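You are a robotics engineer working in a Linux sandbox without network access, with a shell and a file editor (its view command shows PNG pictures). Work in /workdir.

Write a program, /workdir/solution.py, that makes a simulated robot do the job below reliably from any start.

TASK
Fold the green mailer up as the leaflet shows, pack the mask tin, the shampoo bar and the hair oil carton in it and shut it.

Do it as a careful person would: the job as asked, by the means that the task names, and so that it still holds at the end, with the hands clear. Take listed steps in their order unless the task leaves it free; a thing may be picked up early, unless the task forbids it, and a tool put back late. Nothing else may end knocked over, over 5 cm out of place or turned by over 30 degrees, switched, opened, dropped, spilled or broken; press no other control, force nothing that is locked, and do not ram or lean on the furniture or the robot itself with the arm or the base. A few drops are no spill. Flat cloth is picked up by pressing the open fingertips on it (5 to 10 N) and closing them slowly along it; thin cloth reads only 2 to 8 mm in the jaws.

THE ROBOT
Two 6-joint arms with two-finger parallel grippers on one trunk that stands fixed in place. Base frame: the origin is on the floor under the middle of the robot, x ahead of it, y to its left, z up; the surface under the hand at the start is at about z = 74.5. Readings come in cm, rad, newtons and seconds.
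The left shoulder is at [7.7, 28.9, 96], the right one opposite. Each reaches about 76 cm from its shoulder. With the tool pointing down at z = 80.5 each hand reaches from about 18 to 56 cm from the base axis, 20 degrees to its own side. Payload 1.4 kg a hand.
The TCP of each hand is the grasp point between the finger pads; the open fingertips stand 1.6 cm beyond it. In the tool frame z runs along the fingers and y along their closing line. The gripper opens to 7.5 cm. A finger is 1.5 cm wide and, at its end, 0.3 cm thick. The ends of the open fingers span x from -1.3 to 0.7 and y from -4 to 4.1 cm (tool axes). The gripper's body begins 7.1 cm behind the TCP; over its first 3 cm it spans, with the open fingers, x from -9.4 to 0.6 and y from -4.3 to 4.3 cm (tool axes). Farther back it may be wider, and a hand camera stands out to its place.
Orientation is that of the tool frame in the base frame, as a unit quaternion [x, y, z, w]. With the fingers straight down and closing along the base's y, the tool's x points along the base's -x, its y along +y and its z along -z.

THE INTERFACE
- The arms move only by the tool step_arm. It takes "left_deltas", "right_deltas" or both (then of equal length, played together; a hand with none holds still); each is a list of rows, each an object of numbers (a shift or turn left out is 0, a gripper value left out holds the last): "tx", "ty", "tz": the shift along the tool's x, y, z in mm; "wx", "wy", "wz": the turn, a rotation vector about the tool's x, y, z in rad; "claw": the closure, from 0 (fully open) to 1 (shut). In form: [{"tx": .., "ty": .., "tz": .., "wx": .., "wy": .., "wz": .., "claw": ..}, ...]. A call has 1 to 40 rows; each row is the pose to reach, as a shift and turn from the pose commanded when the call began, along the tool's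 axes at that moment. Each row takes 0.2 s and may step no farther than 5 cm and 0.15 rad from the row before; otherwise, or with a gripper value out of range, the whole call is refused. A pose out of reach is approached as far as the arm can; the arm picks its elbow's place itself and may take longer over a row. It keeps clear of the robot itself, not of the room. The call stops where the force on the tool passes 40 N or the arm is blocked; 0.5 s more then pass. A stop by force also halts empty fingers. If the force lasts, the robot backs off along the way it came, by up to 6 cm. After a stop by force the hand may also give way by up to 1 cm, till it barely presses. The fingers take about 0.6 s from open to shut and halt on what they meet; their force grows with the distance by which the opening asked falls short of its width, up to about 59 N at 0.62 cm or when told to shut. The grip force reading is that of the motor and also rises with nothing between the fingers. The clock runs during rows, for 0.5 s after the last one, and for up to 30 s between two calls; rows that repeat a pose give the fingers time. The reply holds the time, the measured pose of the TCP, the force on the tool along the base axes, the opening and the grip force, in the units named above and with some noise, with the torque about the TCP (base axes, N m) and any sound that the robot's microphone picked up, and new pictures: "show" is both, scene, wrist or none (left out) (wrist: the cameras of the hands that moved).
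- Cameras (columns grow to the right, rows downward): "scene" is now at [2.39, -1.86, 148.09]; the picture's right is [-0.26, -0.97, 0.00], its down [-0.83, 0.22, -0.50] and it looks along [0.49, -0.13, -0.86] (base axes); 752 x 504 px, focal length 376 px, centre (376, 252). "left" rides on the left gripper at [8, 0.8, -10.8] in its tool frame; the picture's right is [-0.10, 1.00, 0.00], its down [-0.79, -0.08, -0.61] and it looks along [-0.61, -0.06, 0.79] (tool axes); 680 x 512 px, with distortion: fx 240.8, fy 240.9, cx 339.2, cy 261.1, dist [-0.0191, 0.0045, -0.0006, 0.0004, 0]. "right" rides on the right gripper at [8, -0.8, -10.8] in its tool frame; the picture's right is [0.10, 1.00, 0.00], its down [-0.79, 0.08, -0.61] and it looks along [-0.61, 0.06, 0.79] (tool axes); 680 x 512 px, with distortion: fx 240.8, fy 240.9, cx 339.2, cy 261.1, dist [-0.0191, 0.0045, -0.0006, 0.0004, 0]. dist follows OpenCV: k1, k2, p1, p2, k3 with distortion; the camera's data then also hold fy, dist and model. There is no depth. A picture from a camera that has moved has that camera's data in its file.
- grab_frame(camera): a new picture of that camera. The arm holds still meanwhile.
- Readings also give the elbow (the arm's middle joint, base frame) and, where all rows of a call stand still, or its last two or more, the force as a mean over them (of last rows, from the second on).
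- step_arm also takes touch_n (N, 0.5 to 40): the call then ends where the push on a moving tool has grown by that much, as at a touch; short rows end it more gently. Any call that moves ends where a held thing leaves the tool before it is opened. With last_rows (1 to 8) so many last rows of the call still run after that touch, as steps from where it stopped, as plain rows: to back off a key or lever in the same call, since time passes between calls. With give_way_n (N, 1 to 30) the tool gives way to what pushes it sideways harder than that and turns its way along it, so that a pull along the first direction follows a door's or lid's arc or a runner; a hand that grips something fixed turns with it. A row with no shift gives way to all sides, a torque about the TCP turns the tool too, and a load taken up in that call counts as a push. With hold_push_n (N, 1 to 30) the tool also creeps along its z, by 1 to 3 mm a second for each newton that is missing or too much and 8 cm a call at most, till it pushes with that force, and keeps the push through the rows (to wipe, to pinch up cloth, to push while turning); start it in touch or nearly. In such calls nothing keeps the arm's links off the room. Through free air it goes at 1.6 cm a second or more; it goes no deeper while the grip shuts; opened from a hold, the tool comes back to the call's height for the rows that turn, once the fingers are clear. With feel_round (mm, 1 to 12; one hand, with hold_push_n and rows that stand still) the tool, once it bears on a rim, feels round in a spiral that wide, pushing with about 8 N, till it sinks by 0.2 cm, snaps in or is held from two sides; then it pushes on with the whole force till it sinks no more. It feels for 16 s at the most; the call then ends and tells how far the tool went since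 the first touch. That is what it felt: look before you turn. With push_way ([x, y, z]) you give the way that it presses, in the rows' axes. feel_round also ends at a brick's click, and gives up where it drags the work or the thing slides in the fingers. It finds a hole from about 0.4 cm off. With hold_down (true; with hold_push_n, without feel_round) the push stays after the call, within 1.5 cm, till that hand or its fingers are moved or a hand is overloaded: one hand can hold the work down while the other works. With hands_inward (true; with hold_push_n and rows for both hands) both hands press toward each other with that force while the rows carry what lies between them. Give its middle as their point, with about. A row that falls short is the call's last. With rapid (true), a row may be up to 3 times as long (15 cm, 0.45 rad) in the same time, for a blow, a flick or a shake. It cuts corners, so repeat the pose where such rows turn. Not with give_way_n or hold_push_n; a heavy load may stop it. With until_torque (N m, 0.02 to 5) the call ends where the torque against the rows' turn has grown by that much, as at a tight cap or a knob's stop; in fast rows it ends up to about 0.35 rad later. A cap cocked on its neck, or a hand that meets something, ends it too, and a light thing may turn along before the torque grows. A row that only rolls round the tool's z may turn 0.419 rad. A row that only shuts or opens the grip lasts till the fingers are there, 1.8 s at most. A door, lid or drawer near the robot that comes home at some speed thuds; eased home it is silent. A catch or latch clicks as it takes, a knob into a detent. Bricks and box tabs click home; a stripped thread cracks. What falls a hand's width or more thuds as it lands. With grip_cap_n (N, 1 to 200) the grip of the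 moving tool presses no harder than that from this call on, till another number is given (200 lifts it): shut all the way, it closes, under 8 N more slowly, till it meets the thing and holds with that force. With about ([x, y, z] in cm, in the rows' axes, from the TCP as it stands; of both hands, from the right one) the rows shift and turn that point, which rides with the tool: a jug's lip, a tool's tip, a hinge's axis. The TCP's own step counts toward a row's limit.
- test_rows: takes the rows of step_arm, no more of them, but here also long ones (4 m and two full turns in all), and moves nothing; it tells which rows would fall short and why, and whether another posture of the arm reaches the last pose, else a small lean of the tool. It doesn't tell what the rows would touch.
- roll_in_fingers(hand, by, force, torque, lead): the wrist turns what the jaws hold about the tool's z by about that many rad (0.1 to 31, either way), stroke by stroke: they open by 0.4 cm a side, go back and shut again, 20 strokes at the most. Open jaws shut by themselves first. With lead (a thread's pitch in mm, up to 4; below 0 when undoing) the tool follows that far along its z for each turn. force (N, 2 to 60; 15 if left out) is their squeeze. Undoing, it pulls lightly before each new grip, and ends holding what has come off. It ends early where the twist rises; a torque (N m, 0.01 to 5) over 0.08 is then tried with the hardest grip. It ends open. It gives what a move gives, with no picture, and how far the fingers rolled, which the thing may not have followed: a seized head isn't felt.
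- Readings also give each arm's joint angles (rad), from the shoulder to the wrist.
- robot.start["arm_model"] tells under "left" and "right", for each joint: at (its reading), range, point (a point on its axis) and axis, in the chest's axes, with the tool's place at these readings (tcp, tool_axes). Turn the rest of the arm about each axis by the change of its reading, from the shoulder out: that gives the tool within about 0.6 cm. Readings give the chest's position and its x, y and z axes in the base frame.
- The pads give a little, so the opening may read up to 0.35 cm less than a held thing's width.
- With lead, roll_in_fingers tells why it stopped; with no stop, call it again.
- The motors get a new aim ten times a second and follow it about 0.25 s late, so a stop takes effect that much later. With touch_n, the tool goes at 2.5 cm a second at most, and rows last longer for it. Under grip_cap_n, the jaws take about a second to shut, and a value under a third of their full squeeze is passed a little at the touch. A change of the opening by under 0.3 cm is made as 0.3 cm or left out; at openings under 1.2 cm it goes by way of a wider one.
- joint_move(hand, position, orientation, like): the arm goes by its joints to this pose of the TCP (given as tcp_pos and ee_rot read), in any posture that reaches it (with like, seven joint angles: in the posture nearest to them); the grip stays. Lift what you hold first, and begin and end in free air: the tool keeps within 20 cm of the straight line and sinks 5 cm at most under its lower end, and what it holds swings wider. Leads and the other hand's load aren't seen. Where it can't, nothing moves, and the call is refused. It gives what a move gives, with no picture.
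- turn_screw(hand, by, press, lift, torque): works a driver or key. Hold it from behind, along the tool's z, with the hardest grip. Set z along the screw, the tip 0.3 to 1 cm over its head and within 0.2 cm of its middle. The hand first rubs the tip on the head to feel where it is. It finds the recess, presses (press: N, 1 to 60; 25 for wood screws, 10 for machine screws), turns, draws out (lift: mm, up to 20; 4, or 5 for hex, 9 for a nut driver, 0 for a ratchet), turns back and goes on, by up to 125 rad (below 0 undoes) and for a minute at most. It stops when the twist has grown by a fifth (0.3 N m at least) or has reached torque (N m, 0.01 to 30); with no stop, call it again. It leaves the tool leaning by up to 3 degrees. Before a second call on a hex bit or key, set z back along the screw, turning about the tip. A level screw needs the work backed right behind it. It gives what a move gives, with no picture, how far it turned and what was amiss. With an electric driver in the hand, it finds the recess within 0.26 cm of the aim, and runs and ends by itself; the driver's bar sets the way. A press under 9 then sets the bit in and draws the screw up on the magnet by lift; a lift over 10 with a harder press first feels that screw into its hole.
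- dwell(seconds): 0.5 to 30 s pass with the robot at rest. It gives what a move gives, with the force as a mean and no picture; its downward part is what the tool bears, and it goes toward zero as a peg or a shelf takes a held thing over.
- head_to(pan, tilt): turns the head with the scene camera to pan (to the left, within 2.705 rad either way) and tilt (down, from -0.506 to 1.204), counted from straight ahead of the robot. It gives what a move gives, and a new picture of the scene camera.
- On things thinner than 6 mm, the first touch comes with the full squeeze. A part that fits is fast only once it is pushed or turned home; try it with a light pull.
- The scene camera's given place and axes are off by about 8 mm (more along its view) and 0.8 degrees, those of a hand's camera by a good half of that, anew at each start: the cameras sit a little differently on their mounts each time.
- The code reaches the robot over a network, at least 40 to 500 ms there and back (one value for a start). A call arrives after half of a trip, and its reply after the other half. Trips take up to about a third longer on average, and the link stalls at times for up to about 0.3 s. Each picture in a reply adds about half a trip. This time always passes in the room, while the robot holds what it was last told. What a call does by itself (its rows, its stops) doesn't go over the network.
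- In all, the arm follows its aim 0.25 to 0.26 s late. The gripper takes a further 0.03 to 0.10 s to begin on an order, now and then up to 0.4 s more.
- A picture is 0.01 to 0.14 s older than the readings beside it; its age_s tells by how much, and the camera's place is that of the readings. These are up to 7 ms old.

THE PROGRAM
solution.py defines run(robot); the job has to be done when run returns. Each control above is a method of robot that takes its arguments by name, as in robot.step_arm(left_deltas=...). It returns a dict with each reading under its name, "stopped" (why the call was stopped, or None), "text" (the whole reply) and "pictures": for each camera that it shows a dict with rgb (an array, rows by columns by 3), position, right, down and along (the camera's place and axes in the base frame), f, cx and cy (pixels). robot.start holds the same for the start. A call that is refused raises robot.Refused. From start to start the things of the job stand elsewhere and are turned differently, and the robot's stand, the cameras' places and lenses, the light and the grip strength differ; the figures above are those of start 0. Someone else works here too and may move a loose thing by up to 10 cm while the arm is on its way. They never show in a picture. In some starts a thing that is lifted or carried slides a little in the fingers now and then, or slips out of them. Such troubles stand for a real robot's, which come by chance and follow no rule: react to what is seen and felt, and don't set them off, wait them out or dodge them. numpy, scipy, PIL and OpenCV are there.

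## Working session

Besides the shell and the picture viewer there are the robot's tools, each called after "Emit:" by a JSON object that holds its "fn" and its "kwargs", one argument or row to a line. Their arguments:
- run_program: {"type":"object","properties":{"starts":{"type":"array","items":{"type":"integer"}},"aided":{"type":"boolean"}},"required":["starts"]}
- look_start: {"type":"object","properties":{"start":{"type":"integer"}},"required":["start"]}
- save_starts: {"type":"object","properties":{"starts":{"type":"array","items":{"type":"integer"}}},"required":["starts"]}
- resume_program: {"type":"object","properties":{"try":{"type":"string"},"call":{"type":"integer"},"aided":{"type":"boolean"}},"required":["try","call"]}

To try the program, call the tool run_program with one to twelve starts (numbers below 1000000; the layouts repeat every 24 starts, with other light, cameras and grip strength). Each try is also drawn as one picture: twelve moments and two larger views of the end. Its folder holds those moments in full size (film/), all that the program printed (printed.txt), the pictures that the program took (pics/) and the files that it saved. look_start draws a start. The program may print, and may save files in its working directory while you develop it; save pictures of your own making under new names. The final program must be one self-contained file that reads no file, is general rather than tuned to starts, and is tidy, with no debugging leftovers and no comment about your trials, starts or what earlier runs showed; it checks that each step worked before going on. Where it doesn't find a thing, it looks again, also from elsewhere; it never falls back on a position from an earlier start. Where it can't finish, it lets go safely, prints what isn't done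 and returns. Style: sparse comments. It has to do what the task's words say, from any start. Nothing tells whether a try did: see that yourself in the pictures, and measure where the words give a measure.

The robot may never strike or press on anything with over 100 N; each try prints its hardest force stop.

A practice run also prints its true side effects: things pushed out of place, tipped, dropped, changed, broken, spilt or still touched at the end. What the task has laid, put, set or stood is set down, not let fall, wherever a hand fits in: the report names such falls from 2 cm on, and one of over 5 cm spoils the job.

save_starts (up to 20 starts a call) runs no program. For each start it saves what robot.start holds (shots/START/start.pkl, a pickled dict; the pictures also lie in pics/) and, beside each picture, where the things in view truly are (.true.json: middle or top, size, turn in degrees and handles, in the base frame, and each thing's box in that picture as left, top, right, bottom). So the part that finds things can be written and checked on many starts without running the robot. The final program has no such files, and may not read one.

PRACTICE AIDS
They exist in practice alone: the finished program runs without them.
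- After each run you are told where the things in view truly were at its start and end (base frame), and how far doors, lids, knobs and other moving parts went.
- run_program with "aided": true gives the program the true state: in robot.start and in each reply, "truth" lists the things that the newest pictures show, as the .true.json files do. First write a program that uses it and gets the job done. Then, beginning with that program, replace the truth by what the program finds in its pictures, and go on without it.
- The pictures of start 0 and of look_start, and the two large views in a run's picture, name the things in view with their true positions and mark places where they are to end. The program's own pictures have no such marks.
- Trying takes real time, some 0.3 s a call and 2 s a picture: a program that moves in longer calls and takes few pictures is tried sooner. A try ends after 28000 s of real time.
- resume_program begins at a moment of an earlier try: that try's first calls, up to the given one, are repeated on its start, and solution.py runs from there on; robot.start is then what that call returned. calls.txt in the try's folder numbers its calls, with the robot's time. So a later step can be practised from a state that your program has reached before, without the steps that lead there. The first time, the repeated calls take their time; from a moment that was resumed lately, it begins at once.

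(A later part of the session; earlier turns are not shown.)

```bash
cd /workdir && cat dev/f_fold.py
```

```text
# ---------------------------------------------------------------- front and back wall, the lid lying to the left

def leaning(box, tip, away, tilt, width=0.0, finger=0, push=(0, 0, 0), turn=0):
    """An aim given in the mailer's frame, the hand leaning toward `away`; with finger = 1, the
    fingertip on that side is on the point."""
    spin = rot(EZ, turn)
    z, camera = spin @ -(away * sind(tilt) + EZ * cosd(tilt)), spin @ -EX
    y = finger * width / 2 * np.sign(np.cross(z, camera) @ away)
    return Aim(box.M @ tool(np.array(tip, float), z, camera, y), width, box.M[:3, :3] @ np.array(push, float), (0, y, TIP))


class Swing:
    """The places that a wall passes as it rises about its crease from lying along `out`."""

    def __init__(self, hinge, out):
        self.hinge, self.out = np.array(hinge, float), out

    def normal(self, angle):
        return EZ * cosd(angle) - self.out * sind(angle)

    def at(self, angle, radius, behind=0.0):
        return self.hinge + radius * (self.out * cosd(angle) + EZ * sind(angle)) - behind * self.normal(angle)


FRONT, BACK = Swing((3, -5.65, 0), -EY), Swing((0, 5.65, 0), EY)


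def raised(aim, height):
    return aim.but(T=shifted(aim.T, height * EZ), push=(0, 0, 0))


def lift_off(rig, hand, height=6):
    aim = rig.arm[hand].aim
    rig.go(hand, raised(aim, 0), raised(aim, height))


def lift_front_wall(rig, box, first=27):
    """Butts the flat front wall's edge hard enough to carry it up a little by friction, then gets a finger under it and lifts it half way."""
    def butt(angle, radius, push=(0, 0, 0)):
        return leaning(box, FRONT.at(angle, radius), -EY, 10, 1.5, 1, push, turn=20)

    def ramp(angle, radius, push=(0, 0, 0), behind=0.0):
        return leaning(box, FRONT.at(angle, radius, behind), -EY, 35, 2.5, 1, push)
    flat, hold = box.angle['front'] < 7, leaning(box, (3, 3, 0.3), EY, 36)
    rig.travel('right', raised(butt(0, 7.05), 6) if flat else ramp(25, 9.5), box)
    confirm(rig, 'right', box)
    rig.travel('left', raised(hold, 4), box)
    rig.go('left', raised(hold, 0.8))
    rig.go('left', hold, hold.but(push=box.M[:3, :3] @ (0, -6, -19)), step=0.7)
    if flat:
        rig.go('right', raised(butt(0, 7.05), 0.7))
        rig.go('right', butt(0, 7.05), butt(0, 7.05, (0, 0, -5)), butt(0, 6.05, (0, 4, -5)), butt(0, 6.05, (0, 14, -5)), step=0.7)
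        rig.go('right', *[butt(a, 6.05, (0, 14, 0.5 - a / 20)) for a in (0, first / 2, first)], step=0.5)
        report(rig, 'right', 'flick', box.M)
        rig.go('right', butt(first, 6.05, (0, 10, 0)), butt(first / 2, 6.05, (0, 6, 0)), butt(first / 2, 7.5), step=0.7)
    rig.go('right', ramp(6, 7.5))
    rig.go('right', ramp(1, 7.3, (0, 0, -2)), ramp(0, 5.8, (0, 3, -2)), ramp(5, 4.6, (0, 4, 0)),
           *[ramp(a, 5, 4.5 * FRONT.normal(a), 0.15) for a in (20, 40, 60, 75, 88)], step=0.7)
    report(rig, 'right', 'raise', box.M)
    rig.go('right', ramp(60, 5, behind=0.15), ramp(35, 8.5), ramp(60, 12), step=1.5)
    lift_off(rig, 'left')
    return box.folded({'front': 40})


def fold_back_wall(rig, box, top=136):
    """Tips the blank by its front wall to get a hand under the lid, then holds the base and folds the back wall over."""
    front, back, hold = box.angle['front'], box.angle['back'], leaning(box, (0, -1.5, 0.3), -EY, 52)

    def wedge(tip, tilt=60, push=(0, 0, 0)):
        return leaning(box, tip, EY, tilt, push=push)

    def presser(angle, behind=-0.3, push=0):
        return leaning(box, FRONT.at(angle, 4.8, behind) - 0.5 * EX, -EY, 10, push=(0, 0, -push))

    def finger(a, force):
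        return wedge(BACK.at(a, 5.2, 0.45), np.interp(a, [60, 120], [60, 35]), force * BACK.normal(a))
    if back < 25:
        rig.travel('right', presser(front + 25, -3), box)
        confirm(rig, 'right', box)
        rig.travel('left', wedge((0, 30.7, 1)), box)
        rig.go('right', presser(front + 10), *[presser(a, push=2) for a in np.linspace(front, 0, 4)], presser(0, push=8), step=1)
        rig.go('left', wedge((0, 17, 1)), step=1.5)
        rig.go('right', presser(0), presser(front / 2), presser(front + 15), presser(front + 25, -3), step=1.2)
        rig.go('right', raised(hold, 4))
    else:
        rig.travel('left', wedge((0, 13, 1)), box)
        rig.travel('right', raised(hold, 4), box)
    rig.go('right', hold, hold.but(push=box.M[:3, :3] @ (0, 3, -18)), step=0.8)
    rig.go('left', wedge((0, 11.5, 1)), *[finger(a, 1.5 + a / 30) for a in np.linspace(30, top, 9)], step=1)
    rig.wait(8)
    report(rig, 'left', 'back', box.M); truth(rig, 'over')
    rig.go('left', *[finger(a, max(0, (a - 75) / 11)) for a in np.linspace(top, 62, 6)], wedge((0, 16, 5), 55), step=1.5)
    lift_off(rig, 'right', 8)
    return box.folded({'back': 76, 'front': min(front, 32)})


def pinching(box, x, slant, camera, width=0.0, push=0, radius=2.6):
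    """An aim with the fingers on both sides of the front wall, the hand slanting along it toward +x."""
    tip, up = box.point('front', x, -5.65 - radius), box.frames()['front'][:3, :3] @ -EY
    return Aim(box.M @ tool(tip, -(up * cosd(slant) + EX * sind(slant)), camera * EX), width, (0, 0, -push))


def stand_front_wall(rig, box, top=104):
    """Takes the half-raised front wall between the fingers and rolls it up about its crease."""
    low = max(box.angle['front'], 42)

    def grip(angle, width=0.0, push=0, radius=2.6):
        return pinching(box.folded({'front': angle}), -3, 0, -1, width, push, radius)
    rig.travel('right', grip(low, 4, radius=8.5), box)
    confirm(rig, 'right', box)
    rig.go('right', grip(low, 4), step=1.5)
    rig.go('right', grip(low + 8, 2, 1), grip(low + 14, 0, 4), step=0.6)
    rig.go('right', *[grip(a, 0, 7) for a in np.linspace(low + 14, top, 6)], step=1)
    rig.wait(6)
    rig.go('right', *[grip(a, 0, 3) for a in np.linspace(top, 62, 5)], grip(62, 3), grip(62, 3, radius=9), step=1.2)
    return box.folded({'front': 59})


def take_front_wall(rig, hand, box, grip, push=0):
    rig.travel(hand, pinching(box, *grip, 2.4, radius=8.5), box)
    confirm(rig, hand, box)
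    rig.go(hand, pinching(box, *grip, 2.4), step=1.5)
    rig.go(hand, pinching(box, *grip), pinching(box, *grip, push=push), step=0.7)
    if not 0.1 < rig.arm[hand].width() < 0.5:
        raise Trouble('the front wall is not between the fingers')


def leave_front_wall(rig, hand, box, grip):
    rig.go(hand, pinching(box, *grip), pinching(box, *grip, 2.4), step=0.7)
    rig.go(hand, pinching(box, *grip, 2.4, radius=9), step=1.5)


def shift_mailer(rig, box, goal):
    """Slides the mailer by its front wall as far toward a pose as one grip allows."""
    stages, best = [Mailer(blend(box.M, goal, s), box.angle) for s in np.linspace(0, 1, 13)], (1, 0)
    for hand, slant, camera in product(HANDS, (0, -30, 30), (1, -1)):
        grip, arm, rooms = (3 * np.sign(slant or SIDE[hand]), slant, camera), rig.arm[hand], []
        for stage in stages:
            aim = pinching(stage, *grip)
            parts, room = capsules(hand, aim.T, 2.4), min(arm.room(aim), arm.room(pinching(stage, *grip, radius=9)))
            if room < 0.12 or rig.wall_gap(parts) < 2.5 or point_gaps(aim.T, 2.4, parts, stage.cloud(['lid', 'tuck', ('wing', 1), ('wing', -1)])).min() < 2:
                break
            rooms.append(room)
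        if (len(rooms), min(rooms, default=0)) > best[:2]:
            best = len(rooms), min(rooms), hand, grip
    if best[0] < 2:
        raise Trouble('no hand can move the mailer')
    count, _, hand, grip = best
    take_front_wall(rig, hand, box, grip)
    rig.go(hand, *[pinching(stage, *grip) for stage in stages[:count]], step=1.2)
    leave_front_wall(rig, hand, stages[count - 1], grip)
    return stages[count - 1]


def move_mailer(rig, box, goal):
    return (slide_blank if box.angle['front'] < 20 else shift_mailer)(rig, box, goal)


# ---------------------------------------------------------------- the ends, the front wall facing the robot
# An end is told by s: 1 is the right one, -1 the left one.

def end_hand(s):
    return 'right' if s > 0 else 'left'


def roll_front_wall(rig, box, s, angle, push):
    stages = [box.folded({'front': a}) for a in np.linspace(box.angle['front'], angle, 4)]
    rig.go(end_hand(s), *[pinching(stage, 4 * s, 40 * s, s, push=push) for stage in stages], step=1)
    return stages[-1]


def hold_front_wall(rig, box, s, angle=86, push=10):
    take_front_wall(rig, end_hand(s), box, (4 * s, 40 * s, s), 3)
    return roll_front_wall(rig, box, s, angle, push)


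def release_front_wall(rig, box, s, angle):
    box = roll_front_wall(rig, box, s, angle, 3)
    leave_front_wall(rig, end_hand(s), box, (4 * s, 40 * s, s))
    return box


def touching(box, name, spot, R, force=0.0, off=0.0, width=0.0, finger=0):
    """An aim that brings a fingertip of the hand, oriented R, as near to a spot on a panel's outer face as it can come."""
    frame, point = box.frames()[name], (0, finger * (width / 2 + 0.1), TIP)
    normal, cover = frame[:3, 2], apply(frame, COVER[name])
    T = pose(apply(frame, (*spot, -0.4)) - R @ point, R)
    while gripper_gaps(T, width, cover).min() < HALF_BOARD:
        T = shifted(T, -0.05 * normal)
    return Aim(box.M @ shifted(T, -off * normal), width, box.M[:3, :3] @ normal * force, point)


def slanted(s, azimuth, tilt, roll):
    """A hand's orientation at the end s: leaning out (azimuth 0) or to the front (90),
    with the camera below it (roll 0) or round to the side."""
    away = np.array([s * cosd(azimuth), -sind(azimuth), 0])
    z = -(away * sind(tilt) + EZ * cosd(tilt))
    return tool(np.zeros(3), z, rot(z, s * roll) @ (away * cosd(tilt) - EZ * sind(tilt)))[:3, :3]


def fold_ear(rig, box, name, top=150):
    (kind, s), hand = name, end_hand(name[1])

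    def finger(a, force=0, off=0):
        R = slanted(s, np.interp(a, [0, 120], [0, 45]), 55, 90) if kind == 'back ear' else slanted(s, np.interp(a, [0, 60], [20, 0]), 47, 0)
        return touching(box.folded({name: a}), name, (13.9 * s, 8.8 if kind == 'back ear' else -8.8), R, force, off)
    rig.travel(hand, finger(box.angle[name], off=1), box)
    rig.go(hand, *[finger(a, 1.5 + a / 100 if kind == 'back ear' else 1.1 + a / 250) for a in np.linspace(box.angle[name], top, 11)], step=1)
    rig.wait(5)
    report(rig, hand, 'ear', box.M); truth(rig, 'over', hand)
    rig.go(hand, *[finger(a) for a in np.linspace(top, 68, 6)], finger(68, off=1.5), step=1.5)
    return box.folded({name: 85})


def fold_ears(rig, box, s):
    """Folds both ears at an end well past square, while the other hand holds the front wall."""
    rest = box.angle['front']
    box = observe(rig, hold_front_wall(rig, box, -s))
    for name in ('back ear', s), ('front ear', s):
        if box.angle[name] < EAR_SET:
            box = fold_ear(rig, box, name)
    rig.park(box, end_hand(s))
    return release_front_wall(rig, box, -s, max(rest, 64))


def side_hand(s, out, forward):
    """A hand's orientation at the end s, closing across the side wall and leaning outward and to the front."""
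    return rot(EX, forward) @ rot(EY, s * out) @ np.column_stack([-EY, -EX, -EZ])


def along_fingers(box, tip, R, width=0.0, back=0.0, push=0):
    return Aim(box.M @ pose(np.array(tip) - (TIP + back) * R[:, 2], R), width, (0, 0, -push))


def on_side(box, s, width=0.0, back=0.0):
    """An aim with the fingers on both sides of the ears or the wall at the end s."""
    return along_fingers(box, (9.5 * s, 0.6, 1.0), side_hand(s, 0, 36), width, back)


def clamp_walls(rig, box, s):
    """Stands the front and back wall upright and leaves the hand at the other end clamping both ears there."""
    hand, holder = end_hand(s), end_hand(-s)

    def on_ear(a, width=0.0, back=0.0):
        tip = box.folded({'back': a}).point(('back ear', s), 12.4 * s, 9)
        return along_fingers(box, tip, rot(EX, a - 90) @ side_hand(s, 0, 38), width, back)
    start = box.angle['back']
    rig.travel(hand, on_ear(start, 3, 6), box)
    confirm(rig, hand, box)
    rig.go(hand, on_ear(start, 3), on_ear(start), step=1)
    rig.go(hand, *[on_ear(a) for a in np.linspace(start, 90, 5)], step=0.7)
    box = observe(rig, box.folded({'back': 88}))
    rig.travel(holder, on_side(box, -s, 3.4, 8), box)
    rig.go(holder, on_side(box, -s, 3.4), step=1.2)
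    rig.settle(holder)
    rig.go(holder, on_side(box, -s), step=0.7, grip=6)
    report(rig, holder, 'ears', box.M)
    rig.go(hand, rig.arm[hand].aim.but(width=3), on_ear(90, 3, 7), step=1.2)
    box = hold_front_wall(rig, box, s, 90, 6)
    rig.go(holder, rig.arm[holder].aim, grip=200)
    return release_front_wall(rig, box, s, 87)


def side_finger(box, s, outer, upper, force=0.0):
    """The leading finger on the inner wall at a stage of rolling the side over."""
    turned, stage = outer + 2 * upper, box.folded({('outer', s): outer, ('top', s): upper, ('inner', s): upper})
    R = side_hand(s, np.interp(turned, [30, 110, 180], [58, 32, 0]), np.interp(turned, [20, 100], [0, 40]))
    width = np.interp(turned, [110, 170], [0, 7.3])
    if turned > 180:
        width = np.clip(9.97 - s * stage.point(('inner', s), 21.7 * s, -0.5, -0.4)[0] + np.interp(turned, [180, 220], [1.5, 0.25]), 0, 7.3)
    return touching(stage, ('inner', s), (21.7 * s, -0.5), R, force, 0, width, s)


def roll_side(rig, box, s):
    """Gets a finger under the side flap while the other hand tips the mailer, and rolls the flap up and over the ears."""
    hand, holder = end_hand(s), end_hand(-s)
    hold, edge = rig.arm[holder].aim, np.array([-9.82 * s, 0, -HALF_BOARD])
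    tipped = box.M @ pose(edge, rot(EY, -4 * s)) @ pose(-edge) @ inv(box.M)

    def wedge(x, z):
        return along_fingers(box, (x * s, -0.5, z), side_hand(s, 58, 0))
    rig.travel(hand, wedge(25, 1.5), box)
    rig.move(1, **{hand: wedge(24.5, 0.5), holder: hold.but(T=tipped @ hold.T, push=(0, 0, 0))})
    rig.go(hand, wedge(21.8, 0.6), side_finger(box, s, 11, 6), step=1)
    rig.go(holder, hold.but(T=inv(tipped) @ hold.T, push=(0, 0, -8)), step=0.5)
    rig.go(hand, *[side_finger(box, s, a, 12, 1.6) for a in np.linspace(20, 90, 8)], step=1)
    rig.go(holder, hold.but(push=(0, 0, -8)), step=0.5)
    observe(rig, box.folded({('outer', s): 90, ('top', s): 12, ('inner', s): 12}))
    rig.go(hand, *[side_finger(box, s, 90, b, np.interp(b, [20, 55, 75], [3, 3.5, 1])) for b in (20, 28, 36, 45, 52, 60, 66, 72, 78)], step=0.7)
    report(rig, hand, 'upper', box.M); truth(rig, 'upper', hand)


def lock_side(rig, box, s):
    """Leans the gripper's heel on the rolled wall and squeezes it until both tabs click into their slots."""
    hand, R, heel = end_hand(s), side_hand(s, 0, 46), np.array([0.6, 0, -7.1])

    def pressing(z, width, force=0, y=-3.6):
        x = 9.3 - 0.3 * max(0, width - 1.3)
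        return Aim(box.M @ pose(np.array([x * s, y, z]) - R @ heel, R), width, (0, 0, -force), heel)
    before = rig.clicks
    rig.go(hand, pressing(8, 3.2, y=-5), pressing(8, 3.2), pressing(7.1, 3.2), pressing(7, 3.2, 8), step=0.7)
    for force in (12, 16, 20, 22, 22, 22):
        rig.go(hand, pressing(6.9, 0, force), step=0.4)
        rig.go(hand, pressing(6.9, 1.3, force), step=0.4)
        report(rig, hand, force, box.M); truth(rig, 'lock', hand)
        if rig.clicks >= before + 2:
            break
    rig.go(hand, pressing(6.9, 1.5, 21), step=0.4)
    rig.go(hand, pressing(7, 2.2), pressing(7.6, 2.2), step=0.7)
    if rig.clicks < before + 2:
        raise Trouble('the tabs have not clicked into their slots')
    return box.folded({(name, s): 90 for name in ('outer', 'top', 'inner', 'front ear', 'back ear')})


def fold_side(rig, box, s):
    """Rolls one side over its ears and locks it, while the other hand holds the far end."""
    holder = end_hand(-s)
    if not box.locked(-s):
        box = clamp_walls(rig, box, s)
    else:
        rig.travel(holder, on_side(box, -s, 2.6, 8), box)
        confirm(rig, holder, box)
        rig.go(holder, on_side(box, -s, 2.6), step=1.2)
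        rig.go(holder, on_side(box, -s), step=0.7)
    box = observe(rig, box)
    roll_side(rig, box, s)
    box = lock_side(rig, box, s)
    rig.move(1.2, **{end_hand(e): [on_side(box, e, 2.6), on_side(box, e, 2.6, 9)] for e in (1, -1)})
    return box
```

```bash
cd /workdir && cat dev/g_items.py dev/h_lid.py; cat dev/e2.py dev/off.py mk.sh lg dry
```

```text
# ---------------------------------------------------------------- the three things

PACKING_LEAN = -32


class Thing:
    """A thing to pack. Its frame: origin in the middle of its underside, x the way that the fingers close on it."""

    def __init__(self, name, size, colour, slot, is_round=False):
        self.name, self.size, self.colour, self.round, self.T = name, np.array(size), colour, is_round, None
        self.slot = pose((slot, 0.4, HALF_BOARD), rot(EZ, 180))

    def turns(self):
        return [pose((0, 0, 0), rot(EZ, a)) for a in range(0, 360, 30 if self.round else 180)]

    def outline(self):
        w, d, _ = self.size / 2
        if self.round:
            return np.array([(w * cosd(a), w * sind(a), 0) for a in range(0, 360, 20)])
        return np.array([(w, -d, 0), (w, d, 0), (-w, d, 0), (-w, -d, 0)])

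    def cloud(self, T=None):
        rim = along_outline(self.outline(), 0.9)[0]
        return apply(self.T if T is None else T, np.r_[rim + 0.8 * EZ, rim + self.size[2] * EZ, rim / 2 + self.size[2] * EZ])

    def grip(self, lean):
        R = rot(EX, lean) @ np.column_stack([EY, EX, -EZ])
        return pose((self.size[2] - 0.75) * EZ - (TIP - 0.55) * R[:, 2], R)


def new_things():
    return [Thing('mask tin', (5.5, 5.5, 2.4), 'white', -3.0, True), Thing('shampoo bar', (4.0, 5.6, 2.0), 'pink', 3.75),
            Thing('hair oil carton', (2.4, 7.2, 2.2), 'yellow', 0.5)]


def hulls(mask):
    filled = np.zeros(mask.shape, np.uint8)
    joined = cv2.morphologyEx(mask.astype(np.uint8), cv2.MORPH_CLOSE, np.ones((11, 11)))
    for contour in cv2.findContours(joined, cv2.RETR_EXTERNAL, cv2.CHAIN_APPROX_SIMPLE)[0]:
        if len(contour) > 3 and max(cv2.boundingRect(contour)[2:]) < 200:
            cv2.fillConvexPoly(filled, cv2.convexHull(contour), 1)
    return filled > 0


def colour_votes(view, colour):
    """For each pixel: 1 for a thing's own colour, a half for its label, 0 for what is dark and -1 for the rest."""
    red, blue, light = np.moveaxis(view.tones, -1, 0)
    white = (red + blue + 0.2 * np.minimum(light, 0) < -0.17) & (red > -0.32) & (red < -0.03) & (light > -0.7)
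    white = cv2.morphologyEx(white.astype(np.uint8), cv2.MORPH_OPEN, np.ones((3, 3))) > 0
    own = {'pink': (red > 0.05) & (red - blue > 0.3) & (blue < -0.1) & (light > -1.7), 'yellow': (blue > 0.3) & (red > -0.14) & (light > -1.7)}
    own['white'] = white & ~hulls(own['pink']) & ~hulls(own['yellow'] & (light > -0.5))
    votes = -((light > -0.7) | (red < -0.4)).astype(np.float32)
    votes[hulls(own[colour]) | (cv2.morphologyEx((own[colour] | white).astype(np.uint8), cv2.MORPH_CLOSE, np.ones((7, 7))) > 0)] = 0.5
    votes[own[colour]] = 1
    return votes


def locate(thing, views, centre, reach, z=TABLE):
    """Where a thing stands on a level within reach of a centre, from its silhouette in the views; or None."""
    votes, top = [colour_votes(view, thing.colour) for view in views], z + thing.size[2] * (1 if thing.round else 0.5)
    grid = level(*(np.arange(c - r - 5, c + r + 5, 0.4) for c, r in zip(centre, np.broadcast_to(reach, 2))), top)
    peaks = np.zeros(grid.shape[:2], np.float32)
    for view, vote in zip(views, votes):
        own = view.sample((vote == 1).astype(np.float32), grid)
        peaks = np.maximum(peaks, cv2.GaussianBlur(own, (0, 0), 3.5) - 2 * cv2.blur(own, (35, 35)))
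    best = (0, None)
    for _ in range(4):
        _, height, _, (j, i) = cv2.minMaxLoc(peaks)
        cv2.circle(peaks, (j, i), 12, 0, -1)
        if height > 0.08:
            best = max(best, fit_thing(thing, views, votes, grid[i, j], z), key=lambda found: found[0])
    return best[1] if best[0] > 0.8 else None


def fit_thing(thing, views, votes, spot, z):
    """The pose near a spot whose silhouette gathers the most votes, and how well the best view bears it out."""
    cell, half = 0.1, 60
    grid = level(*(c + cell * np.arange(-half - 30, half + 31) for c in spot[:2]), spot[2])
    maps = [view.sample(vote, grid) for view, vote in zip(views, votes)]

    def shape(view, yaw):
        rim = apply(pose((*spot[:2], z), rot(EZ, yaw)), thing.outline())
        corners, eye = np.r_[rim + thing.size[2] * EZ, rim[:0] if thing.round or z > TABLE else rim], view.T[:3, 3]
        flat = eye + (corners - eye) * (spot[2] - eye[2]) / (corners[:, 2:] - eye[2])
        hull = cv2.convexHull(np.int32(((flat - spot)[:, 1::-1] / cell + half) * 16))
        return cv2.fillConvexPoly(np.zeros((2 * half + 1,) * 2, np.float32), hull, 1, shift=4)
    weights, best = [(view.f[0] / np.linalg.norm(view.T[:3, 3] - spot)) ** 2 for view in views], (-np.inf,)
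    for step, span in ((12, 90), (2, 12)):
        for yaw in [0] if thing.round else np.arange(-span, span, step) + (best[1] if span < 90 else 0):
            _, score, _, (j, i) = cv2.minMaxLoc(sum(w * cv2.matchTemplate(m, shape(v, yaw), cv2.TM_CCORR) for v, m, w in zip(views, maps, weights)))
            best = max(best, (score, yaw, i, j))
    _, yaw, i, j = best
    sure = []
    for view, m in zip(views, maps):
        inside, patch = shape(view, yaw), m[i:i + 2 * half + 1, j:j + 2 * half + 1]
        core, ring = patch[cv2.erode(inside, np.ones((6, 6))) > 0], patch[cv2.dilate(inside, np.ones((27, 27))) > cv2.dilate(inside, np.ones((11, 11)))]
        sure.append(min(np.mean(core > 0.2), (1.25 if thing.round else 2.5) * np.mean(core > 0.75)) - 2 * np.mean(ring > 0.75))
    return max(sure), pose((*grid[i + half, j + half, :2], z), rot(EZ, yaw))


def grip_room(rig, hand, T, width, points, rise):
    """The smallest margin, in reach or in distance, of a hand that comes down from above."""
    margin, other = min(10 * rig.arm[hand].room(Aim(shifted(T, height * EZ))) - 0.6 for height in (0, rise)), rig.arm[OTHER[hand]].parts()
    for height in (0, rise / 2, rise):
        if margin > 0:
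            E = shifted(T, height * EZ)
            parts = capsules(hand, E, width)
            margin = min(margin, rig.wall_gap(parts) - 1.5, arm_gap(parts, other) - 4, point_gaps(E, width, parts, points).min() + 0.3)
    return margin


def ways_to_take(rig, thing, points, leans, skews):
    """Each free way of taking a thing: its cost, the hand, its lean, the thing's pose as held, and the opening."""
    ways = []
    for hand, lean, skew in product(HANDS, leans, skews[:1] if thing.round else skews):
        options = []
        for turn, spare in product(thing.turns(), (1.9, 1.3)):
            start = thing.T @ turn @ pose((0, 0, 0), rot(EZ, skew))
            width = thing.size[0] + spare + abs(skew) / 25
            room = grip_room(rig, hand, start @ thing.grip(lean), width, points, 5)
            if room > 0:
                ease = min(rig.arm[hand].room(Aim(start @ thing.grip(lean))), 0.5)
                options.append((abs(lean) / 8 + abs(skew) / 3 - 8 * min(room, 1) - 10 * ease - spare, hand, lean, start, width))
        ways += sorted(options, key=lambda way: way[0])[:1]
    return sorted(ways, key=lambda way: way[0])


def free_spots(rig, thing, areas):
    """Places outside the given areas where a thing can wait, lengthwise to a shoulder, each with a cost."""
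    table, spots = rig.table, []
    grid = level(np.arange(table.front + 5, 68, 1.5), np.arange(table.right + 9, min(table.left - 9, 55), 1.5)).reshape(-1, 3)
    for spot in grid[distance_from(areas, grid) > np.hypot(*thing.size[:2]) / 2 + 2]:
        distance, way = from_shoulder('left' if spot[1] > 0 else 'right', spot)
        crowd = min(np.linalg.norm(other.T[:3, 3] - spot) for other in rig.things if other is not thing)
        if 27 < distance < 60 and crowd > 10 and np.linalg.norm(table.leaflet - spot, axis=1).min() > 10:
            cost = np.linalg.norm(spot - thing.T[:3, 3]) / 3 + abs(distance - 45) / 3 + max(0, 13 - crowd)
            spots.append((cost, pose(spot, np.column_stack([np.cross(way, EZ), way, EZ]))))
    return sorted(spots, key=lambda spot: spot[0])[:80]


def confirm_thing(rig, hand, thing):
    """Looks at a thing from just above it and returns the small shift that brings the last sighting onto it."""
    before = thing.T
    seen = locate(thing, [close_look(rig, hand, thing)], before[:2, 3], 12, before[2, 3])
    if seen is None:
        raise Moved(f'the {thing.name} is not where it was')
    thing.T = min((seen @ turn for turn in thing.turns()), key=lambda T: gap(T, before)[1]) if not thing.round else pose(seen[:3, 3], before[:3, :3])
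    log('   seen', thing.name, thing.T[:2, 3] - before[:2, 3], round(gap(thing.T, before)[1]))
    if gap(thing.T, before)[0] > 1.2 or gap(thing.T, before)[1] > 15:
        raise Moved(f'the {thing.name} has been moved')
    return thing.T @ inv(before)


def carry(rig, box, thing, way, goal, rise):
    """Takes the thing up and sets it down at a goal, which it comes down to from a height."""
    _, hand, lean, start, width = way
    G, arm = thing.grip(lean), rig.arm[hand]
    rig.travel(hand, Aim(shifted(start @ G, 5 * EZ), width), box)
    start = confirm_thing(rig, hand, thing) @ start
    rig.go(hand, Aim(shifted(start @ G, 1.8 * EZ)))
    rig.settle(hand)
    rig.go(hand, Aim(start @ G), step=1)
    rig.go(hand, Aim(start @ G, 0), grip=18)
    report(rig, hand, 'taken')

    def check_hold():
        if abs(arm.width() - thing.size[0]) > 0.5:
            raise Trouble(f'the {thing.name} is not held as it should be')
    check_hold()
    rig.load, arm.aim = apply(inv(G), thing.cloud(np.eye(4))) - 0.8 * G[2, :3], arm.aim.but(width=0)
    rig.go(hand, Aim(shifted(start @ G, (8 if in_mailer(box, thing) else 2.8) * EZ)), step=1.5)
    rig.travel(hand, Aim(shifted(goal @ G, rise * EZ)), box, but=thing)
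    check_hold()
    rig.settle(hand)
    report(rig, hand, 'over'); held(rig, hand, thing, G)
    rig.go(hand, Aim(shifted(goal @ G, 0.6 * EZ)), step=1.2)
    rig.settle(hand)
    rig.go(hand, Aim(goal @ G, push=(0, 0, -2)), step=0.4)
    report(rig, hand, 'down')
    check_hold()
    rig.load, thing.T = None, goal
    rig.go(hand, Aim(goal @ G, thing.size[0] + (0.5 if in_mailer(box, thing) else 1.2)), step=4)
    rig.go(hand, Aim(shifted(goal @ G, max(rise, 5) * EZ)), step=1, grip=200)
    if not in_mailer(box, thing):
        rig.go(hand, arm.aim.but(width=7.5))
        confirm_thing(rig, hand, thing)


def in_mailer(box, thing):
    x, y, _ = apply(inv(box.M), thing.T[:3, 3])
    return abs(x) < 9 and abs(y) < 5.5 and box.angle['front'] > 60


def seen_inside(thing, view):
    """Whether the head's camera shows the thing lying on the mailer's floor near where it was put."""
    z = TABLE + 2 * HALF_BOARD
    sure, T = fit_thing(thing, [view], [colour_votes(view, thing.colour)], np.r_[thing.T[:2, 3], z + thing.size[2]], z)
    log('   inside', thing.name, round(sure, 2), T[:2, 3] - thing.T[:2, 3])
    thing.T = T if sure > 0.6 else thing.T
    return sure > 0.6


def draw_nearer(rig, box, thing):
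    """Hooks a fingertip over the far side of a thing that is too far off for a grip, and draws it toward the shoulder."""
    hand = 'left' if thing.T[1, 3] > 0 else 'right'
    way, roll, hooks = from_shoulder(hand, thing.T[:3, 3])[1], 100 * SIDE[hand], []
    for out, depth in [(way, thing.size[0])] if thing.round else [(s * thing.T[:3, k], thing.size[k]) for s in (1, -1) for k in (0, 1)]:
        tip = thing.T[:3, 3] + (depth / 2 + 1) * out + (way - out * (way @ out)) + (thing.size[2] - 0.2) * EZ
        hooks += [(out @ way, tip, out)] * int(from_shoulder(hand, tip)[0] < 76)
    if not hooks:
        raise Trouble(f'the {thing.name} is out of reach')
    _, tip, out = max(hooks, key=lambda hook: hook[0])
    others, track = cKDTree(rig.obstacles(box, thing)[:, :2]), [tip]
    while len(track) < 11 and others.query((thing.cloud() - len(track) * out)[:, :2])[0].min() > 0.3:
        track.append(track[-1] - out)
    rig.travel(hand, fingertip(hand, tip + 3 * EZ, roll=roll), box)
    rig.settle(hand)
    drag(rig, {hand: track}, 2, roll)
    thing.T = shifted(thing.T, track[-1] - tip)
    rig.go(hand, rig.arm[hand].aim.but(width=7.5))
    confirm_thing(rig, hand, thing)


def set_aside(rig, box, thing, areas):
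    """Moves a thing out of the areas, to where it is easy to take for packing."""
    points = rig.obstacles(box, thing)
    ways = ways_to_take(rig, thing, points, (0, -15, 15, -30, 30, -44), (0, 22, -22))
    if not ways:
        return draw_nearer(rig, box, thing)
    for (_, spot), way in sorted(product(free_spots(rig, thing, areas), ways), key=lambda pair: pair[0][0] + pair[1][0]):
        for turn in thing.turns()[::3 if thing.round else 1]:
            if grip_room(rig, way[1], spot @ turn @ thing.grip(way[2]), thing.size[0] + 1.2, points, 5) > 0.3:
                log('aside', thing.name, way[1], way[2], spot[:2, 3])
                return carry(rig, box, thing, way, spot @ turn, 2.8)
    raise Trouble(f'there is no room to set the {thing.name} aside')


def pack(rig, box, thing):
    """Sets a thing in its place in the mailer, or first where a hand can take it the right way round."""
    ways = ways_to_take(rig, thing, rig.obstacles(box, thing), (PACKING_LEAN,), (0, 12, -12))
    if not ways:
        return set_aside(rig, box, thing, [apply(box.M, rectangle(-18, 18, -14, 16))])
    if thing is rig.things[-1]:
        spread_things(rig, box, thing)
    carry(rig, box, thing, ways[0], box.M @ thing.slot, 8)


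def spread_things(rig, box, carton):
    """Opens the fingers between the tin and the bar, which slides them apart to leave room for the carton."""
    hand, T = 'left', box.M @ shifted(carton.slot @ carton.grip(PACKING_LEAN), -0.5 * EZ)
    rig.travel(hand, Aim(shifted(T, 7 * EZ), 0), box)
    confirm(rig, hand, box)
    rig.go(hand, Aim(shifted(T, 2.2 * EZ)), step=1.5)
    rig.settle(hand)
    rig.go(hand, Aim(T), step=1)
    rig.go(hand, Aim(T, 3.5), step=0.3)
    rig.go(hand, Aim(T, 2), Aim(shifted(T, 7 * EZ)), step=1.2)


# ---------------------------------------------------------------- the lid

def wing_finger(box, s, a, force=0.0, off=0.0):
    """The leading finger on a wing, while the other one passes behind the lid, which gives way to the push."""
    z = -(EY * cosd(66) + s * EX * sind(66))
    R = box.frames()['lid'][:3, :3] @ tool(np.zeros(3), z, -s * np.cross(EZ, z))[:3, :3]
    radius, width = np.interp(a, [90, 150], [4.2, 3.4]), np.interp(a, [95, 110, 140, 160], [6.2, 5.4, 2.6, 1.2])
    give = np.interp(a, [0, 20, 50, 100], [0, 13, 13, 0]) * (force > 0)
    stage = box.folded({('wing', s): a, 'lid': box.angle['lid'] + give})
    return touching(stage, ('wing', s), ((8.7 + radius) * s, 17.6), R, force, off, width, np.sign(R[:, 1] @ box.normal('lid')))


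def fold_wing(rig, box, s, top=160):
    hand, name = end_hand(s), ('wing', s)
    box = observe(rig, hold_front_wall(rig, box, -s, 88))
    start = box.angle[name]
    rig.travel(hand, wing_finger(box, s, start, off=1.5), box)
    rig.go(hand, *[wing_finger(box, s, a, np.interp(a, [0, 20, 100, 140], [1, 3, 3, 0])) for a in np.linspace(start, top, 16)], step=1)
    rig.wait(6)
    report(rig, hand, 'wing', box.M); truth(rig, 'held')
    rig.go(hand, *[wing_finger(box, s, a) for a in np.linspace(top, 75, 6)], wing_finger(box, s, 75, off=1.5), step=1.2)
    return release_front_wall(rig, box.folded({name: 92}), -s, 88)


def on_tuck(box, width=0.0, back=0.0, slant=50):
    z = -(EY * cosd(slant) + EX * sind(slant))
    return Aim(box.M @ box.frames()['tuck'] @ tool(np.array([3.5, 26.3, 0]) - back * z, z, np.cross(EZ, z)), width)


def fold_tuck(rig, box, top=104):
    """Pinches the tuck flap and rolls it forward about its crease, the lid leaning back to make room."""
    def grip(a, width=0.0, back=0.0):
        return on_tuck(box.folded({'tuck': a, 'lid': box.angle['lid'] - np.interp(a, [30, 100], [6, 24]) * min(a / 30, 1)}), width, back)
    box = observe(rig, hold_front_wall(rig, box, -1, 88))
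    start = box.angle['tuck']
    rig.travel('right', grip(start, 3.5, 6.5), box)
    rig.go('right', grip(start, 3.5), grip(start), step=1.2)
    rig.go('right', *map(grip, np.linspace(start, top, 12)), step=1.2)
    rig.wait(6)
    report(rig, 'right', 'tuck', box.M); truth(rig, 'over')
    rig.go('right', *map(grip, np.linspace(top, 68, 5)), on_tuck(box.folded({'tuck': 68, 'lid': -6})), step=1.2)
    rig.go('right', *[on_tuck(box.folded({'tuck': 64, 'lid': -4}), 3.5, back) for back in (0, 7)], step=1.2)
    return release_front_wall(rig, box.folded({'tuck': 58}), -1, 88)


def astride_lid(box, lid, tuck, lean, push, spare=0.0, width=None):
    """The front fingertip on the tuck flap and the rear one on the lid or `spare` off it; with a width, only the rear one."""
    stage = box.folded({'lid': lid, 'tuck': tuck})
    R = rot(EX, lean) @ rot(EY, 32) @ np.column_stack([EX, -EY, -EZ])
    corner, normal = np.array([0.5, 0, TIP]), stage.normal('lid')
    front, rear = stage.point('tuck', 0.5, 26.9, -HALF_BOARD), stage.point('lid', 0.5, 19.3, -HALF_BOARD)
    if width is None:
        width = np.clip((front - rear) @ normal / (R[:, 1] @ normal) + spare, 0, 7.5)
        tip, point = front, corner + width / 2 * EY
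    else:
        tip, point = rear, corner - width / 2 * EY
    return Aim(box.M @ pose(tip - R @ point, R), width, (0, 0, -push), corner)


def close_lid(rig, box):
    """Takes lid and tuck flap between the fingers, lowers them until the flap is behind the front wall, and presses the lid home."""
    hand, lid, tuck = 'right', box.angle['lid'], box.angle['tuck']

    def stage(lid, tuck, push, spare=0.0):
        return astride_lid(box, lid, tuck, np.interp(lid, [0, 8, 12, 35, 55, 67], [10, 6, 8, 18, 30, 36]), push, spare)
    first = stage(lid, tuck, 0, 1.5)
    rig.travel(hand, raised(first, 2), box)
    confirm(rig, hand, box)
    rig.go(hand, first, step=1)
    creep = np.interp(lid, [20, 55], [3, 0])
    rig.follow(hand, stage(lid + creep, max(tuck, 80), 2.5, 0.8), stage(lid + 2 * creep, 100, 4.5, 0.2), stage(max(lid + 2 * creep, 12), 122, 5),
               *[stage(a, 122, 3.5) for a in (35, 55) if a > lid + 8], stage(67, 120, 3), step=1.2)
    report(rig, hand, 'lid', box.M); truth(rig, 'lid')
    rig.follow(hand, astride_lid(box, 70, 0, 10, 3, width=4.4), astride_lid(box, 73, 0, -5, 3, width=6.2), step=2.5)
    report(rig, hand, 'lid', box.M); truth(rig, 'lid')
    for force in (5, 12):
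        rig.go(hand, astride_lid(box, 90, 0, -5, force, width=6.2), step=0.6)
    rig.wait(6)
    lift_off(rig, hand, 10)
    return box.folded({'lid': 90, 'tuck': 90})


def exp(job):
    restore(job, '060_start20/cp_351')
    job.until('roll a side wall in', lambda: job.box.locked(1), fold_side, 1)

def run(robot):
    guarded(robot, exp, Job.pack, Job.shut)
# offline stand-in: a rig with nominal arms, no robot
import os, time
exec(open('/workdir/dev/lib.py').read())
os.chdir('/workdir/tmp'); exec(open('/workdir/dev/x_dev.py').read()); log = print
class Fake:
    start = pickle.load(open('/workdir/shots/6/start.pkl', 'rb'))
A = Rig(Fake)
def put(hand, aim): A.arm[hand].aim = aim
for h in HANDS: put(h, Aim(pose([30, 34 * SIDE[h], 95], DOWN), 7.5))
#!/bin/sh
cd /workdir; cat dev/[a-w]_*.py dev/x_dev.py dev/$1.py > solution.py
#!/bin/sh
# usage: lg run start [pattern]  -- compact log
f=runs/$1_start$2/log.txt
if [ -n "$3" ]; then grep -E "$3" $f | cut -c1-190; else grep -vE "^   (cp|slide|seen|taken|over . err|down|dragged)|held off|things |^aside" $f | cut -c1-150 | tr -s ' ' | awk '/^==/{printf "\n%s |", $0; next}{printf "%s;", $0}'; echo; fi
#!/usr/bin/env python3
# dry-runs the job's steps on the layouts given, against a stand-in robot that just follows its rows
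import os, sys, pickle, json, glob, time
os.chdir('/workdir/tmp')
exec(compile(open('/workdir/solution.py').read(), '/workdir/solution.py', 'exec'))
class Fake:
    def __init__(s):
        s.start = s.r = dict(pickle.load(open('/workdir/shots/6/start.pkl', 'rb'))); s.w = {h: 7.5 for h in HANDS}; s.calls = 0
    def step_arm(s, **k):
        s.calls += 1
        for h in HANDS:
            if h + '_deltas' in k:
                last = np.zeros(6)
                for row in k[h + '_deltas']:
                    v = np.array([row[c] for c in ('tx', 'ty', 'tz', 'wx', 'wy', 'wz')])
                    assert np.linalg.norm(v[:3] - last[:3]) <= 50 and (Rot.from_rotvec(v[3:]) * Rot.from_rotvec(last[3:]).inv()).magnitude() <= 0.15, 'row too long'
                    last = v
                s.put(h, read_pose(s.r, h) @ small(np.r_[v[:3] / 10, np.degrees(v[3:])]))
                s.r[h + '_width'] = max(7.5 * (1 - row['claw']), HOLD[0])
        s.r['t'] += 0.5 + 0.2 * len(next(v for v in k.values() if isinstance(v, list)))
        s.r['stopped'] = None
        return s.r
    def put(s, h, T): s.r[h + '_tcp_pos'], s.r[h + '_ee_rot'] = T[:3, 3], Rot.from_matrix(T[:3, :3]).as_quat()
    def dwell(s, **k): return s.r
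    def grab_frame(s, **k): return s.r
HOLD = [0.23]
def observe(rig, box, *a, **k): return box
def confirm(*a, **k): pass
def confirm_thing(rig, hand, thing): HOLD[0] = thing.size[0]; return np.eye(4)
def checkpoint(*a): HOLD[0] = 0.23
def seen_inside(*a): return True
Rig.look = lambda *a: None
class sighting:
    def __init__(s, *a): pass
    def fit(s, box): return box
truth = held = report = confirm
Rig.settle = Job.find_things = confirm
_lock = lock_side
def lock_side(rig, box, s):
    try: _lock(rig, box, s)
    except Trouble as t:
        if 'click' not in str(t): raise
    return box.folded({(name, s): 90 for name in ('outer', 'top', 'inner', 'front ear', 'back ear')})
def log(*a):
    if a[0] in ("TROUBLE", "   slide") or VERBOSE: print('    ', *a)
VERBOSE = 'v' in sys.argv
steps = [Job.clear_table, lambda job: job.bring(work_places(job.rig.table)[0])] if 's' in sys.argv else [Job.clear_table, Job.fold_tray, Job.pack, Job.shut]
TABLES = pickle.load(open('/workdir/tmp/tables.pkl', 'rb'))
for n in [int(a) for a in sys.argv[1:] if a.isdigit()] or [1]:
    d = {}
    for f in glob.glob(f'/workdir/shots/{n}/pics/*.true.json'):
        j = json.load(open(f)); d.update({t['name']: t for t in (j if isinstance(j, list) else j['things'])})
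    R = Fake()
    for h in HANDS: R.put(h, aside(h).T)
    job = Job(R); t0 = time.time()
    job.box = Mailer(lying(*d['green mailer']['centre'][:2], d['green mailer']['yaw']))
    for th in job.things: th.T = lying(*d[th.name]['centre'][:2], d[th.name]['yaw'], -0.15)
    tb = job.rig.table = Table.__new__(Table)
    tb.front, tb.back, tb.right = TABLES[n]; tb.left = 69
    tb.leaflet = np.array([(tb.back, y, TABLE + z) for y in np.arange(-25, 25, 1.5) for z in np.arange(0, 30, 2.5)])
    try:
        for step in steps: step(job)
        print(n, 'dry ok', round(R.r['t']), 's', R.calls, 'calls', round(time.time() - t0), 'cpu')
    except Trouble as t: print(n, 'FAILED', t)
```

```bash
cd /workdir && for s in 14 17; do echo == $s; tail -25 runs/069_start$s/log.txt | cut -c1-260; done; for s in 8 11; do echo == $s; tail -12 runs/069_start$s/log.txt | cut -c1-200; done
```

```text
== 14
   seen hair oil carton [-0.1 -0.2] 1
      obs12 q0.99 [35.8 -9.8] -83
      things tin [ 48.9 -42.9] e[0.3 0.1] bar [49.  42.7] e[-0.1  0.4] carton [60.9 22.8] e[0.1 0. ]
   cp 153
== bring the mailer to its place 242.4
STOP 270.1 stopped in row 3 (left hand): the force on the tool passed its limit at 40 N (the readings are from after the stop); the commanded pose is now the measured one
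TROUBLE stopped in row 3 (left hand): the force on the tool passed its limit at 40 N (the readings are from after the stop); the commanded pose is now the measured one
      obs13 q0.27 [39.7 -6.9] -94 POSE ERR 1.3 FW=24
      obs14 q0.24 [37.5  0. ] -130 POSE ERR 8.5 FW=24/0
LOST the mailer is not as it should be
      obs15 q0.32 [39.3  1. ] -142 POSE ERR 9.2 FW=16/0 RIW=80/0
LOST the mailer is not as it should be
      obs16 q0.30 [39.3 -6.8] -95 POSE ERR 1.5 FW=20/0 RWT=87/-0 RIW=107/0
LOST the mailer is not as it should be
FAILED 363.0 Traceback (most recent call last):
  File "solution.py", line 1942, in bring
    self.until('bring the mailer to its place', lambda: near(self.box.M, place, 1.6, 3.5), move_mailer, place, tries=9)
    ~~~~~~~~~~^^^^^^^^^^^^^^^^^^^^^^^^^^^^^^^^^^^^^^^^^^^^^^^^^^^^^^^^^^^^^^^^^^^^^^^^^^^^^^^^^^^^^^^^^^^^^^^^^^^^^^^^^
  File "solution.py", line 1934, in until
    self.look()
    ~~~~~~~~~^^
  File "solution.py", line 1916, in look
    raise Trouble('the mailer is not to be seen')
<run_path>.Trouble: the mailer is not to be seen

== 17
   seen mask tin [-0.   0.3] 0
      obs12 q0.99 [35.1  3.9] -114
      things tin [ 48.5 -43.2] e[-0.2  0.1] bar [39.7 54. ] e[0.5 0.1] carton [48.6 45.1] e[0.5 0.1]
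   cp 154
== bring the mailer to its place 270.4
STOP 295.3 stopped in row 37 (left hand): the force on the tool passed its limit at 40 N (the readings are from after the stop); the commanded pose is now the measured one
TROUBLE stopped in row 37 (left hand): the force on the tool passed its limit at 40 N (the readings are from after the stop); the commanded pose is now the measured one
      obs13 q0.32 [37.5  4.9] -180 POSE ERR 7.0 FW=5 RIW=60/0
      obs14 q0.32 [37.8  5. ] 180 POSE ERR 7.2 FW=-0 RWT=80/-0 RIW=110/0
LOST the mailer is not as it should be
      obs15 q0.30 [37.8  4.9] 180 POSE ERR 7.2 FW=3 RWT=0 RIW=58/0
LOST the mailer is not as it should be
      obs16 q0.30 [37.8  4.9] -180 POSE ERR 7.2 FW=-0 RIW=59/0
LOST the mailer is not as it should be
FAILED 392.0 Traceback (most recent call last):
  File "solution.py", line 1942, in bring
    self.until('bring the mailer to its place', lambda: near(self.box.M, place, 1.6, 3.5), move_mailer, place, tries=9)
    ~~~~~~~~~~^^^^^^^^^^^^^^^^^^^^^^^^^^^^^^^^^^^^^^^^^^^^^^^^^^^^^^^^^^^^^^^^^^^^^^^^^^^^^^^^^^^^^^^^^^^^^^^^^^^^^^^^^
  File "solution.py", line 1934, in until
    self.look()
    ~~~~~~~~~^^
  File "solution.py", line 1916, in look
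    raise Trouble('the mailer is not to be seen')
<run_path>.Trouble: the mailer is not to be seen

== 8
table 29.5 78.0 -59.0 69.5
FAILED 106.2 Traceback (most recent call last):
  File "solution.py", line 829, in obstacles
    return np.vstack([box.cloud(), self.table.leaflet] + [thing.cloud() for thing in self.things if thing is not but])
                                                          ~~~~~~~~~~~^^
  File "solution.py", line 1532, in cloud
    return apply(self.T if T is None else T, np.r_[rim + 0.8 * EZ, rim + self.size[2] * EZ, rim / 2 + self.size[2] * EZ])
  File "solution.py", line 67, in apply
    return np.asarray(pts, float) @ T[:3, :3].T + T[:3, 3]
                                    ~^^^^^^^^
TypeError: 'NoneType' object is not subscriptable

== 11
table 26.0 77.5 -66.0 69.5
FAILED 97.1 Traceback (most recent call last):
  File "solution.py", line 829, in obstacles
    return np.vstack([box.cloud(), self.table.leaflet] + [thing.cloud() for thing in self.things if thing is not but])
                                                          ~~~~~~~~~~~^^
  File "solution.py", line 1532, in cloud
    return apply(self.T if T is None else T, np.r_[rim + 0.8 * EZ, rim + self.size[2] * EZ, rim / 2 + self.size[2] * EZ])
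  File "solution.py", line 67, in apply
    return np.asarray(pts, float) @ T[:3, :3].T + T[:3, 3]
                                    ~^^^^^^^^
TypeError: 'NoneType' object is not subscriptable
```

```bash
cd /workdir && ls runs/069_start14 runs/069_start14/film | head -80; grep -n "" runs/069_start14/calls.txt | sed -n 150,175p | cut -c1-260; grep -n "" runs/069_start17/calls.txt | sed -n 152,175p | cut -c1-260; cat runs/069_start14/printed.txt | head -30
```

```text
runs/069_start14:
calls.txt
cp_125.pkl
cp_153.pkl
cp_68.pkl
cp_97.pkl
film
film.png
log.txt
pics
printed.txt
rec_001.pkl
rec_002.pkl
rec_003.pkl
rec_004.pkl
rec_005.pkl
rec_006.pkl
rec_007.pkl
rec_008.pkl
rec_009.pkl
rec_010.pkl
rec_011.pkl
rec_012.pkl
rec_013.pkl
rec_014.pkl
rec_015.pkl
rec_016.pkl
solution.py

runs/069_start14/film:
00_0s.png
01_17s.png
02_43s.png
03_72s.png
04_95s.png
05_115s.png
06_143s.png
07_185s.png
08_227s.png
09_271s.png
10_324s.png
11_363s.png
150:150 242.4 s step_arm
151:151 242.5 s grab_frame
152:152 242.6 s grab_frame
153:153 242.7 s grab_frame
154:154 247.6 s step_arm
155:155 251.2 s step_arm
156:156 252.4 s step_arm
157:157 257.3 s step_arm
158:158 257.4 s grab_frame
159:159 258.8 s step_arm
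160:160 268.8 s step_arm
161:161 270.1 s step_arm
162:162 271.4 s step_arm
163:163 272.2 s step_arm
164:164 274.3 s step_arm
165:165 276.4 s step_arm
166:166 276.4 s grab_frame
167:167 276.6 s grab_frame
168:168 276.7 s grab_frame
169:169 302.3 s step_arm
170:170 305.6 s step_arm
171:171 305.6 s grab_frame
172:172 305.8 s grab_frame
173:173 305.9 s grab_frame
174:174 324.5 s step_arm
175:175 328.3 s step_arm
152:152 270.5 s grab_frame
153:153 270.8 s grab_frame
154:154 271.1 s grab_frame
155:155 275.7 s step_arm
156:156 279.3 s step_arm
157:157 281.0 s step_arm
158:158 284.5 s step_arm
159:159 284.7 s grab_frame
160:160 286.2 s step_arm
161:161 295.3 s step_arm
162:162 296.2 s step_arm
163:163 297.1 s step_arm
164:164 299.3 s step_arm
165:165 301.5 s step_arm
166:166 301.7 s grab_frame
167:167 302.0 s grab_frame
168:168 302.3 s grab_frame
169:169 335.5 s step_arm
170:170 339.1 s step_arm
171:171 339.3 s grab_frame
172:172 339.6 s grab_frame
173:173 339.9 s grab_frame
174:174 369.6 s step_arm
175:175 373.5 s step_arm
```

View /workdir/runs/069_start14/film/09_271s.png

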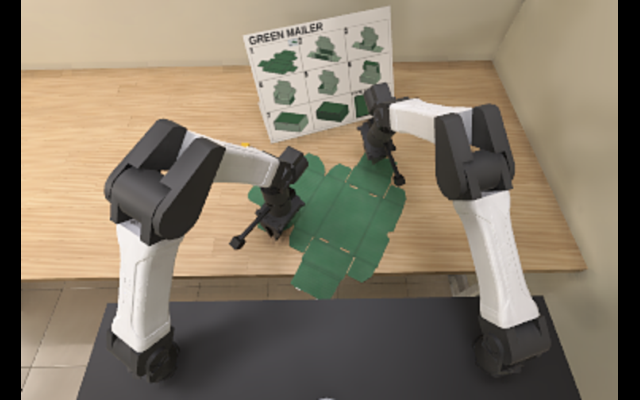

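```bash
cd /workdir && ls runs/069_start17/film; cat dev/recs.py; cat dev/lib.py
```

```text
00_0s.png
01_22s.png
02_50s.png
03_81s.png
04_105s.png
05_135s.png
06_159s.png
07_195s.png
08_239s.png
09_286s.png
10_339s.png
11_393s.png
exec(open('/workdir/dev/lib.py').read())
def short(n): return ''.join(w[0] for w in n.split()[2:]).upper() if n != 'green mailer lid' else 'lid'
NAMES = dict(FW='front', BW='back', lid='lid', TF='tuck')
for c, s in (('L', -1), ('R', 1)):
    NAMES.update({c + 'OW': ('outer', s), c + 'WT': ('top', s), c + 'IW': ('inner', s), c + 'FE': ('front ear', s), c + 'BE': ('back ear', s), c + 'LW': ('wing', s)})
SHORT = {v: k for k, v in NAMES.items()}
def true_box(d):
    T, prior = d['truth'], Mailer(*d['prior']); m = T.get('green mailer')
    M = d['G'] @ lying(*m['centre'][:2], m['yaw']) if m else prior.M
    return Mailer(M, {**prior.angle, **{NAMES[short(t['name'])]: t['now'] for t in T.values() if 'now' in t}})
def crop(view, box, size=420, img=None, draw=None):
    uv = view.project(box.cloud()); lo, hi = np.clip(uv.min(0) - 12, 0, 750), np.clip(uv.max(0) + 12, 0, [view.rgb.shape[1], view.rgb.shape[0]])
    k = size / max((hi - lo).max(), 50); A = np.array([[k, 0, -k * lo[0]], [0, k, -k * lo[1]]])
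    im = cv2.warpAffine(np.ascontiguousarray(view.rgb[..., ::-1]) if img is None else img, A, (size, size), flags=cv2.INTER_CUBIC)
    for pts, col in draw or []:
        for p in (pts @ A[:, :2].T + A[:, 2]): cv2.circle(im, tuple(np.int32(np.clip(p, -9, 999) * 4)), 4, col, -1, shift=2)
    return im
import glob, pickle, sys
for f in sorted(glob.glob('/workdir/dev/[a-w]_*.py')): exec(compile(open(f).read(), f, 'exec'))
sys.path.insert(0, '/workdir/dev')
from mont import mont
np.set_printoptions(precision=2, suppress=True, linewidth=200)
def unview(d):
    v = View.__new__(View); v.__dict__.update(d); return v
import json
def pic(path):
    d = json.load(open(path + '.json')); d['rgb'] = cv2.imread(path + '.png')[..., ::-1]
    return d
def rec(path):
    d = pickle.load(open(path if path.startswith('/') else '/workdir/runs/' + path, 'rb'))
    for c, v in d['views'].items():
        T = v['T']
        d['views'][c] = View(dict(rgb=cv2.imdecode(v['png'], 1), position=T[:3, 3], right=T[:3, 0], down=T[:3, 1], along=T[:3, 2], f=v['f'][0], fy=v['f'][1], cx=v['c'][0], cy=v['c'][1], dist=v['dist']))
    return d
```

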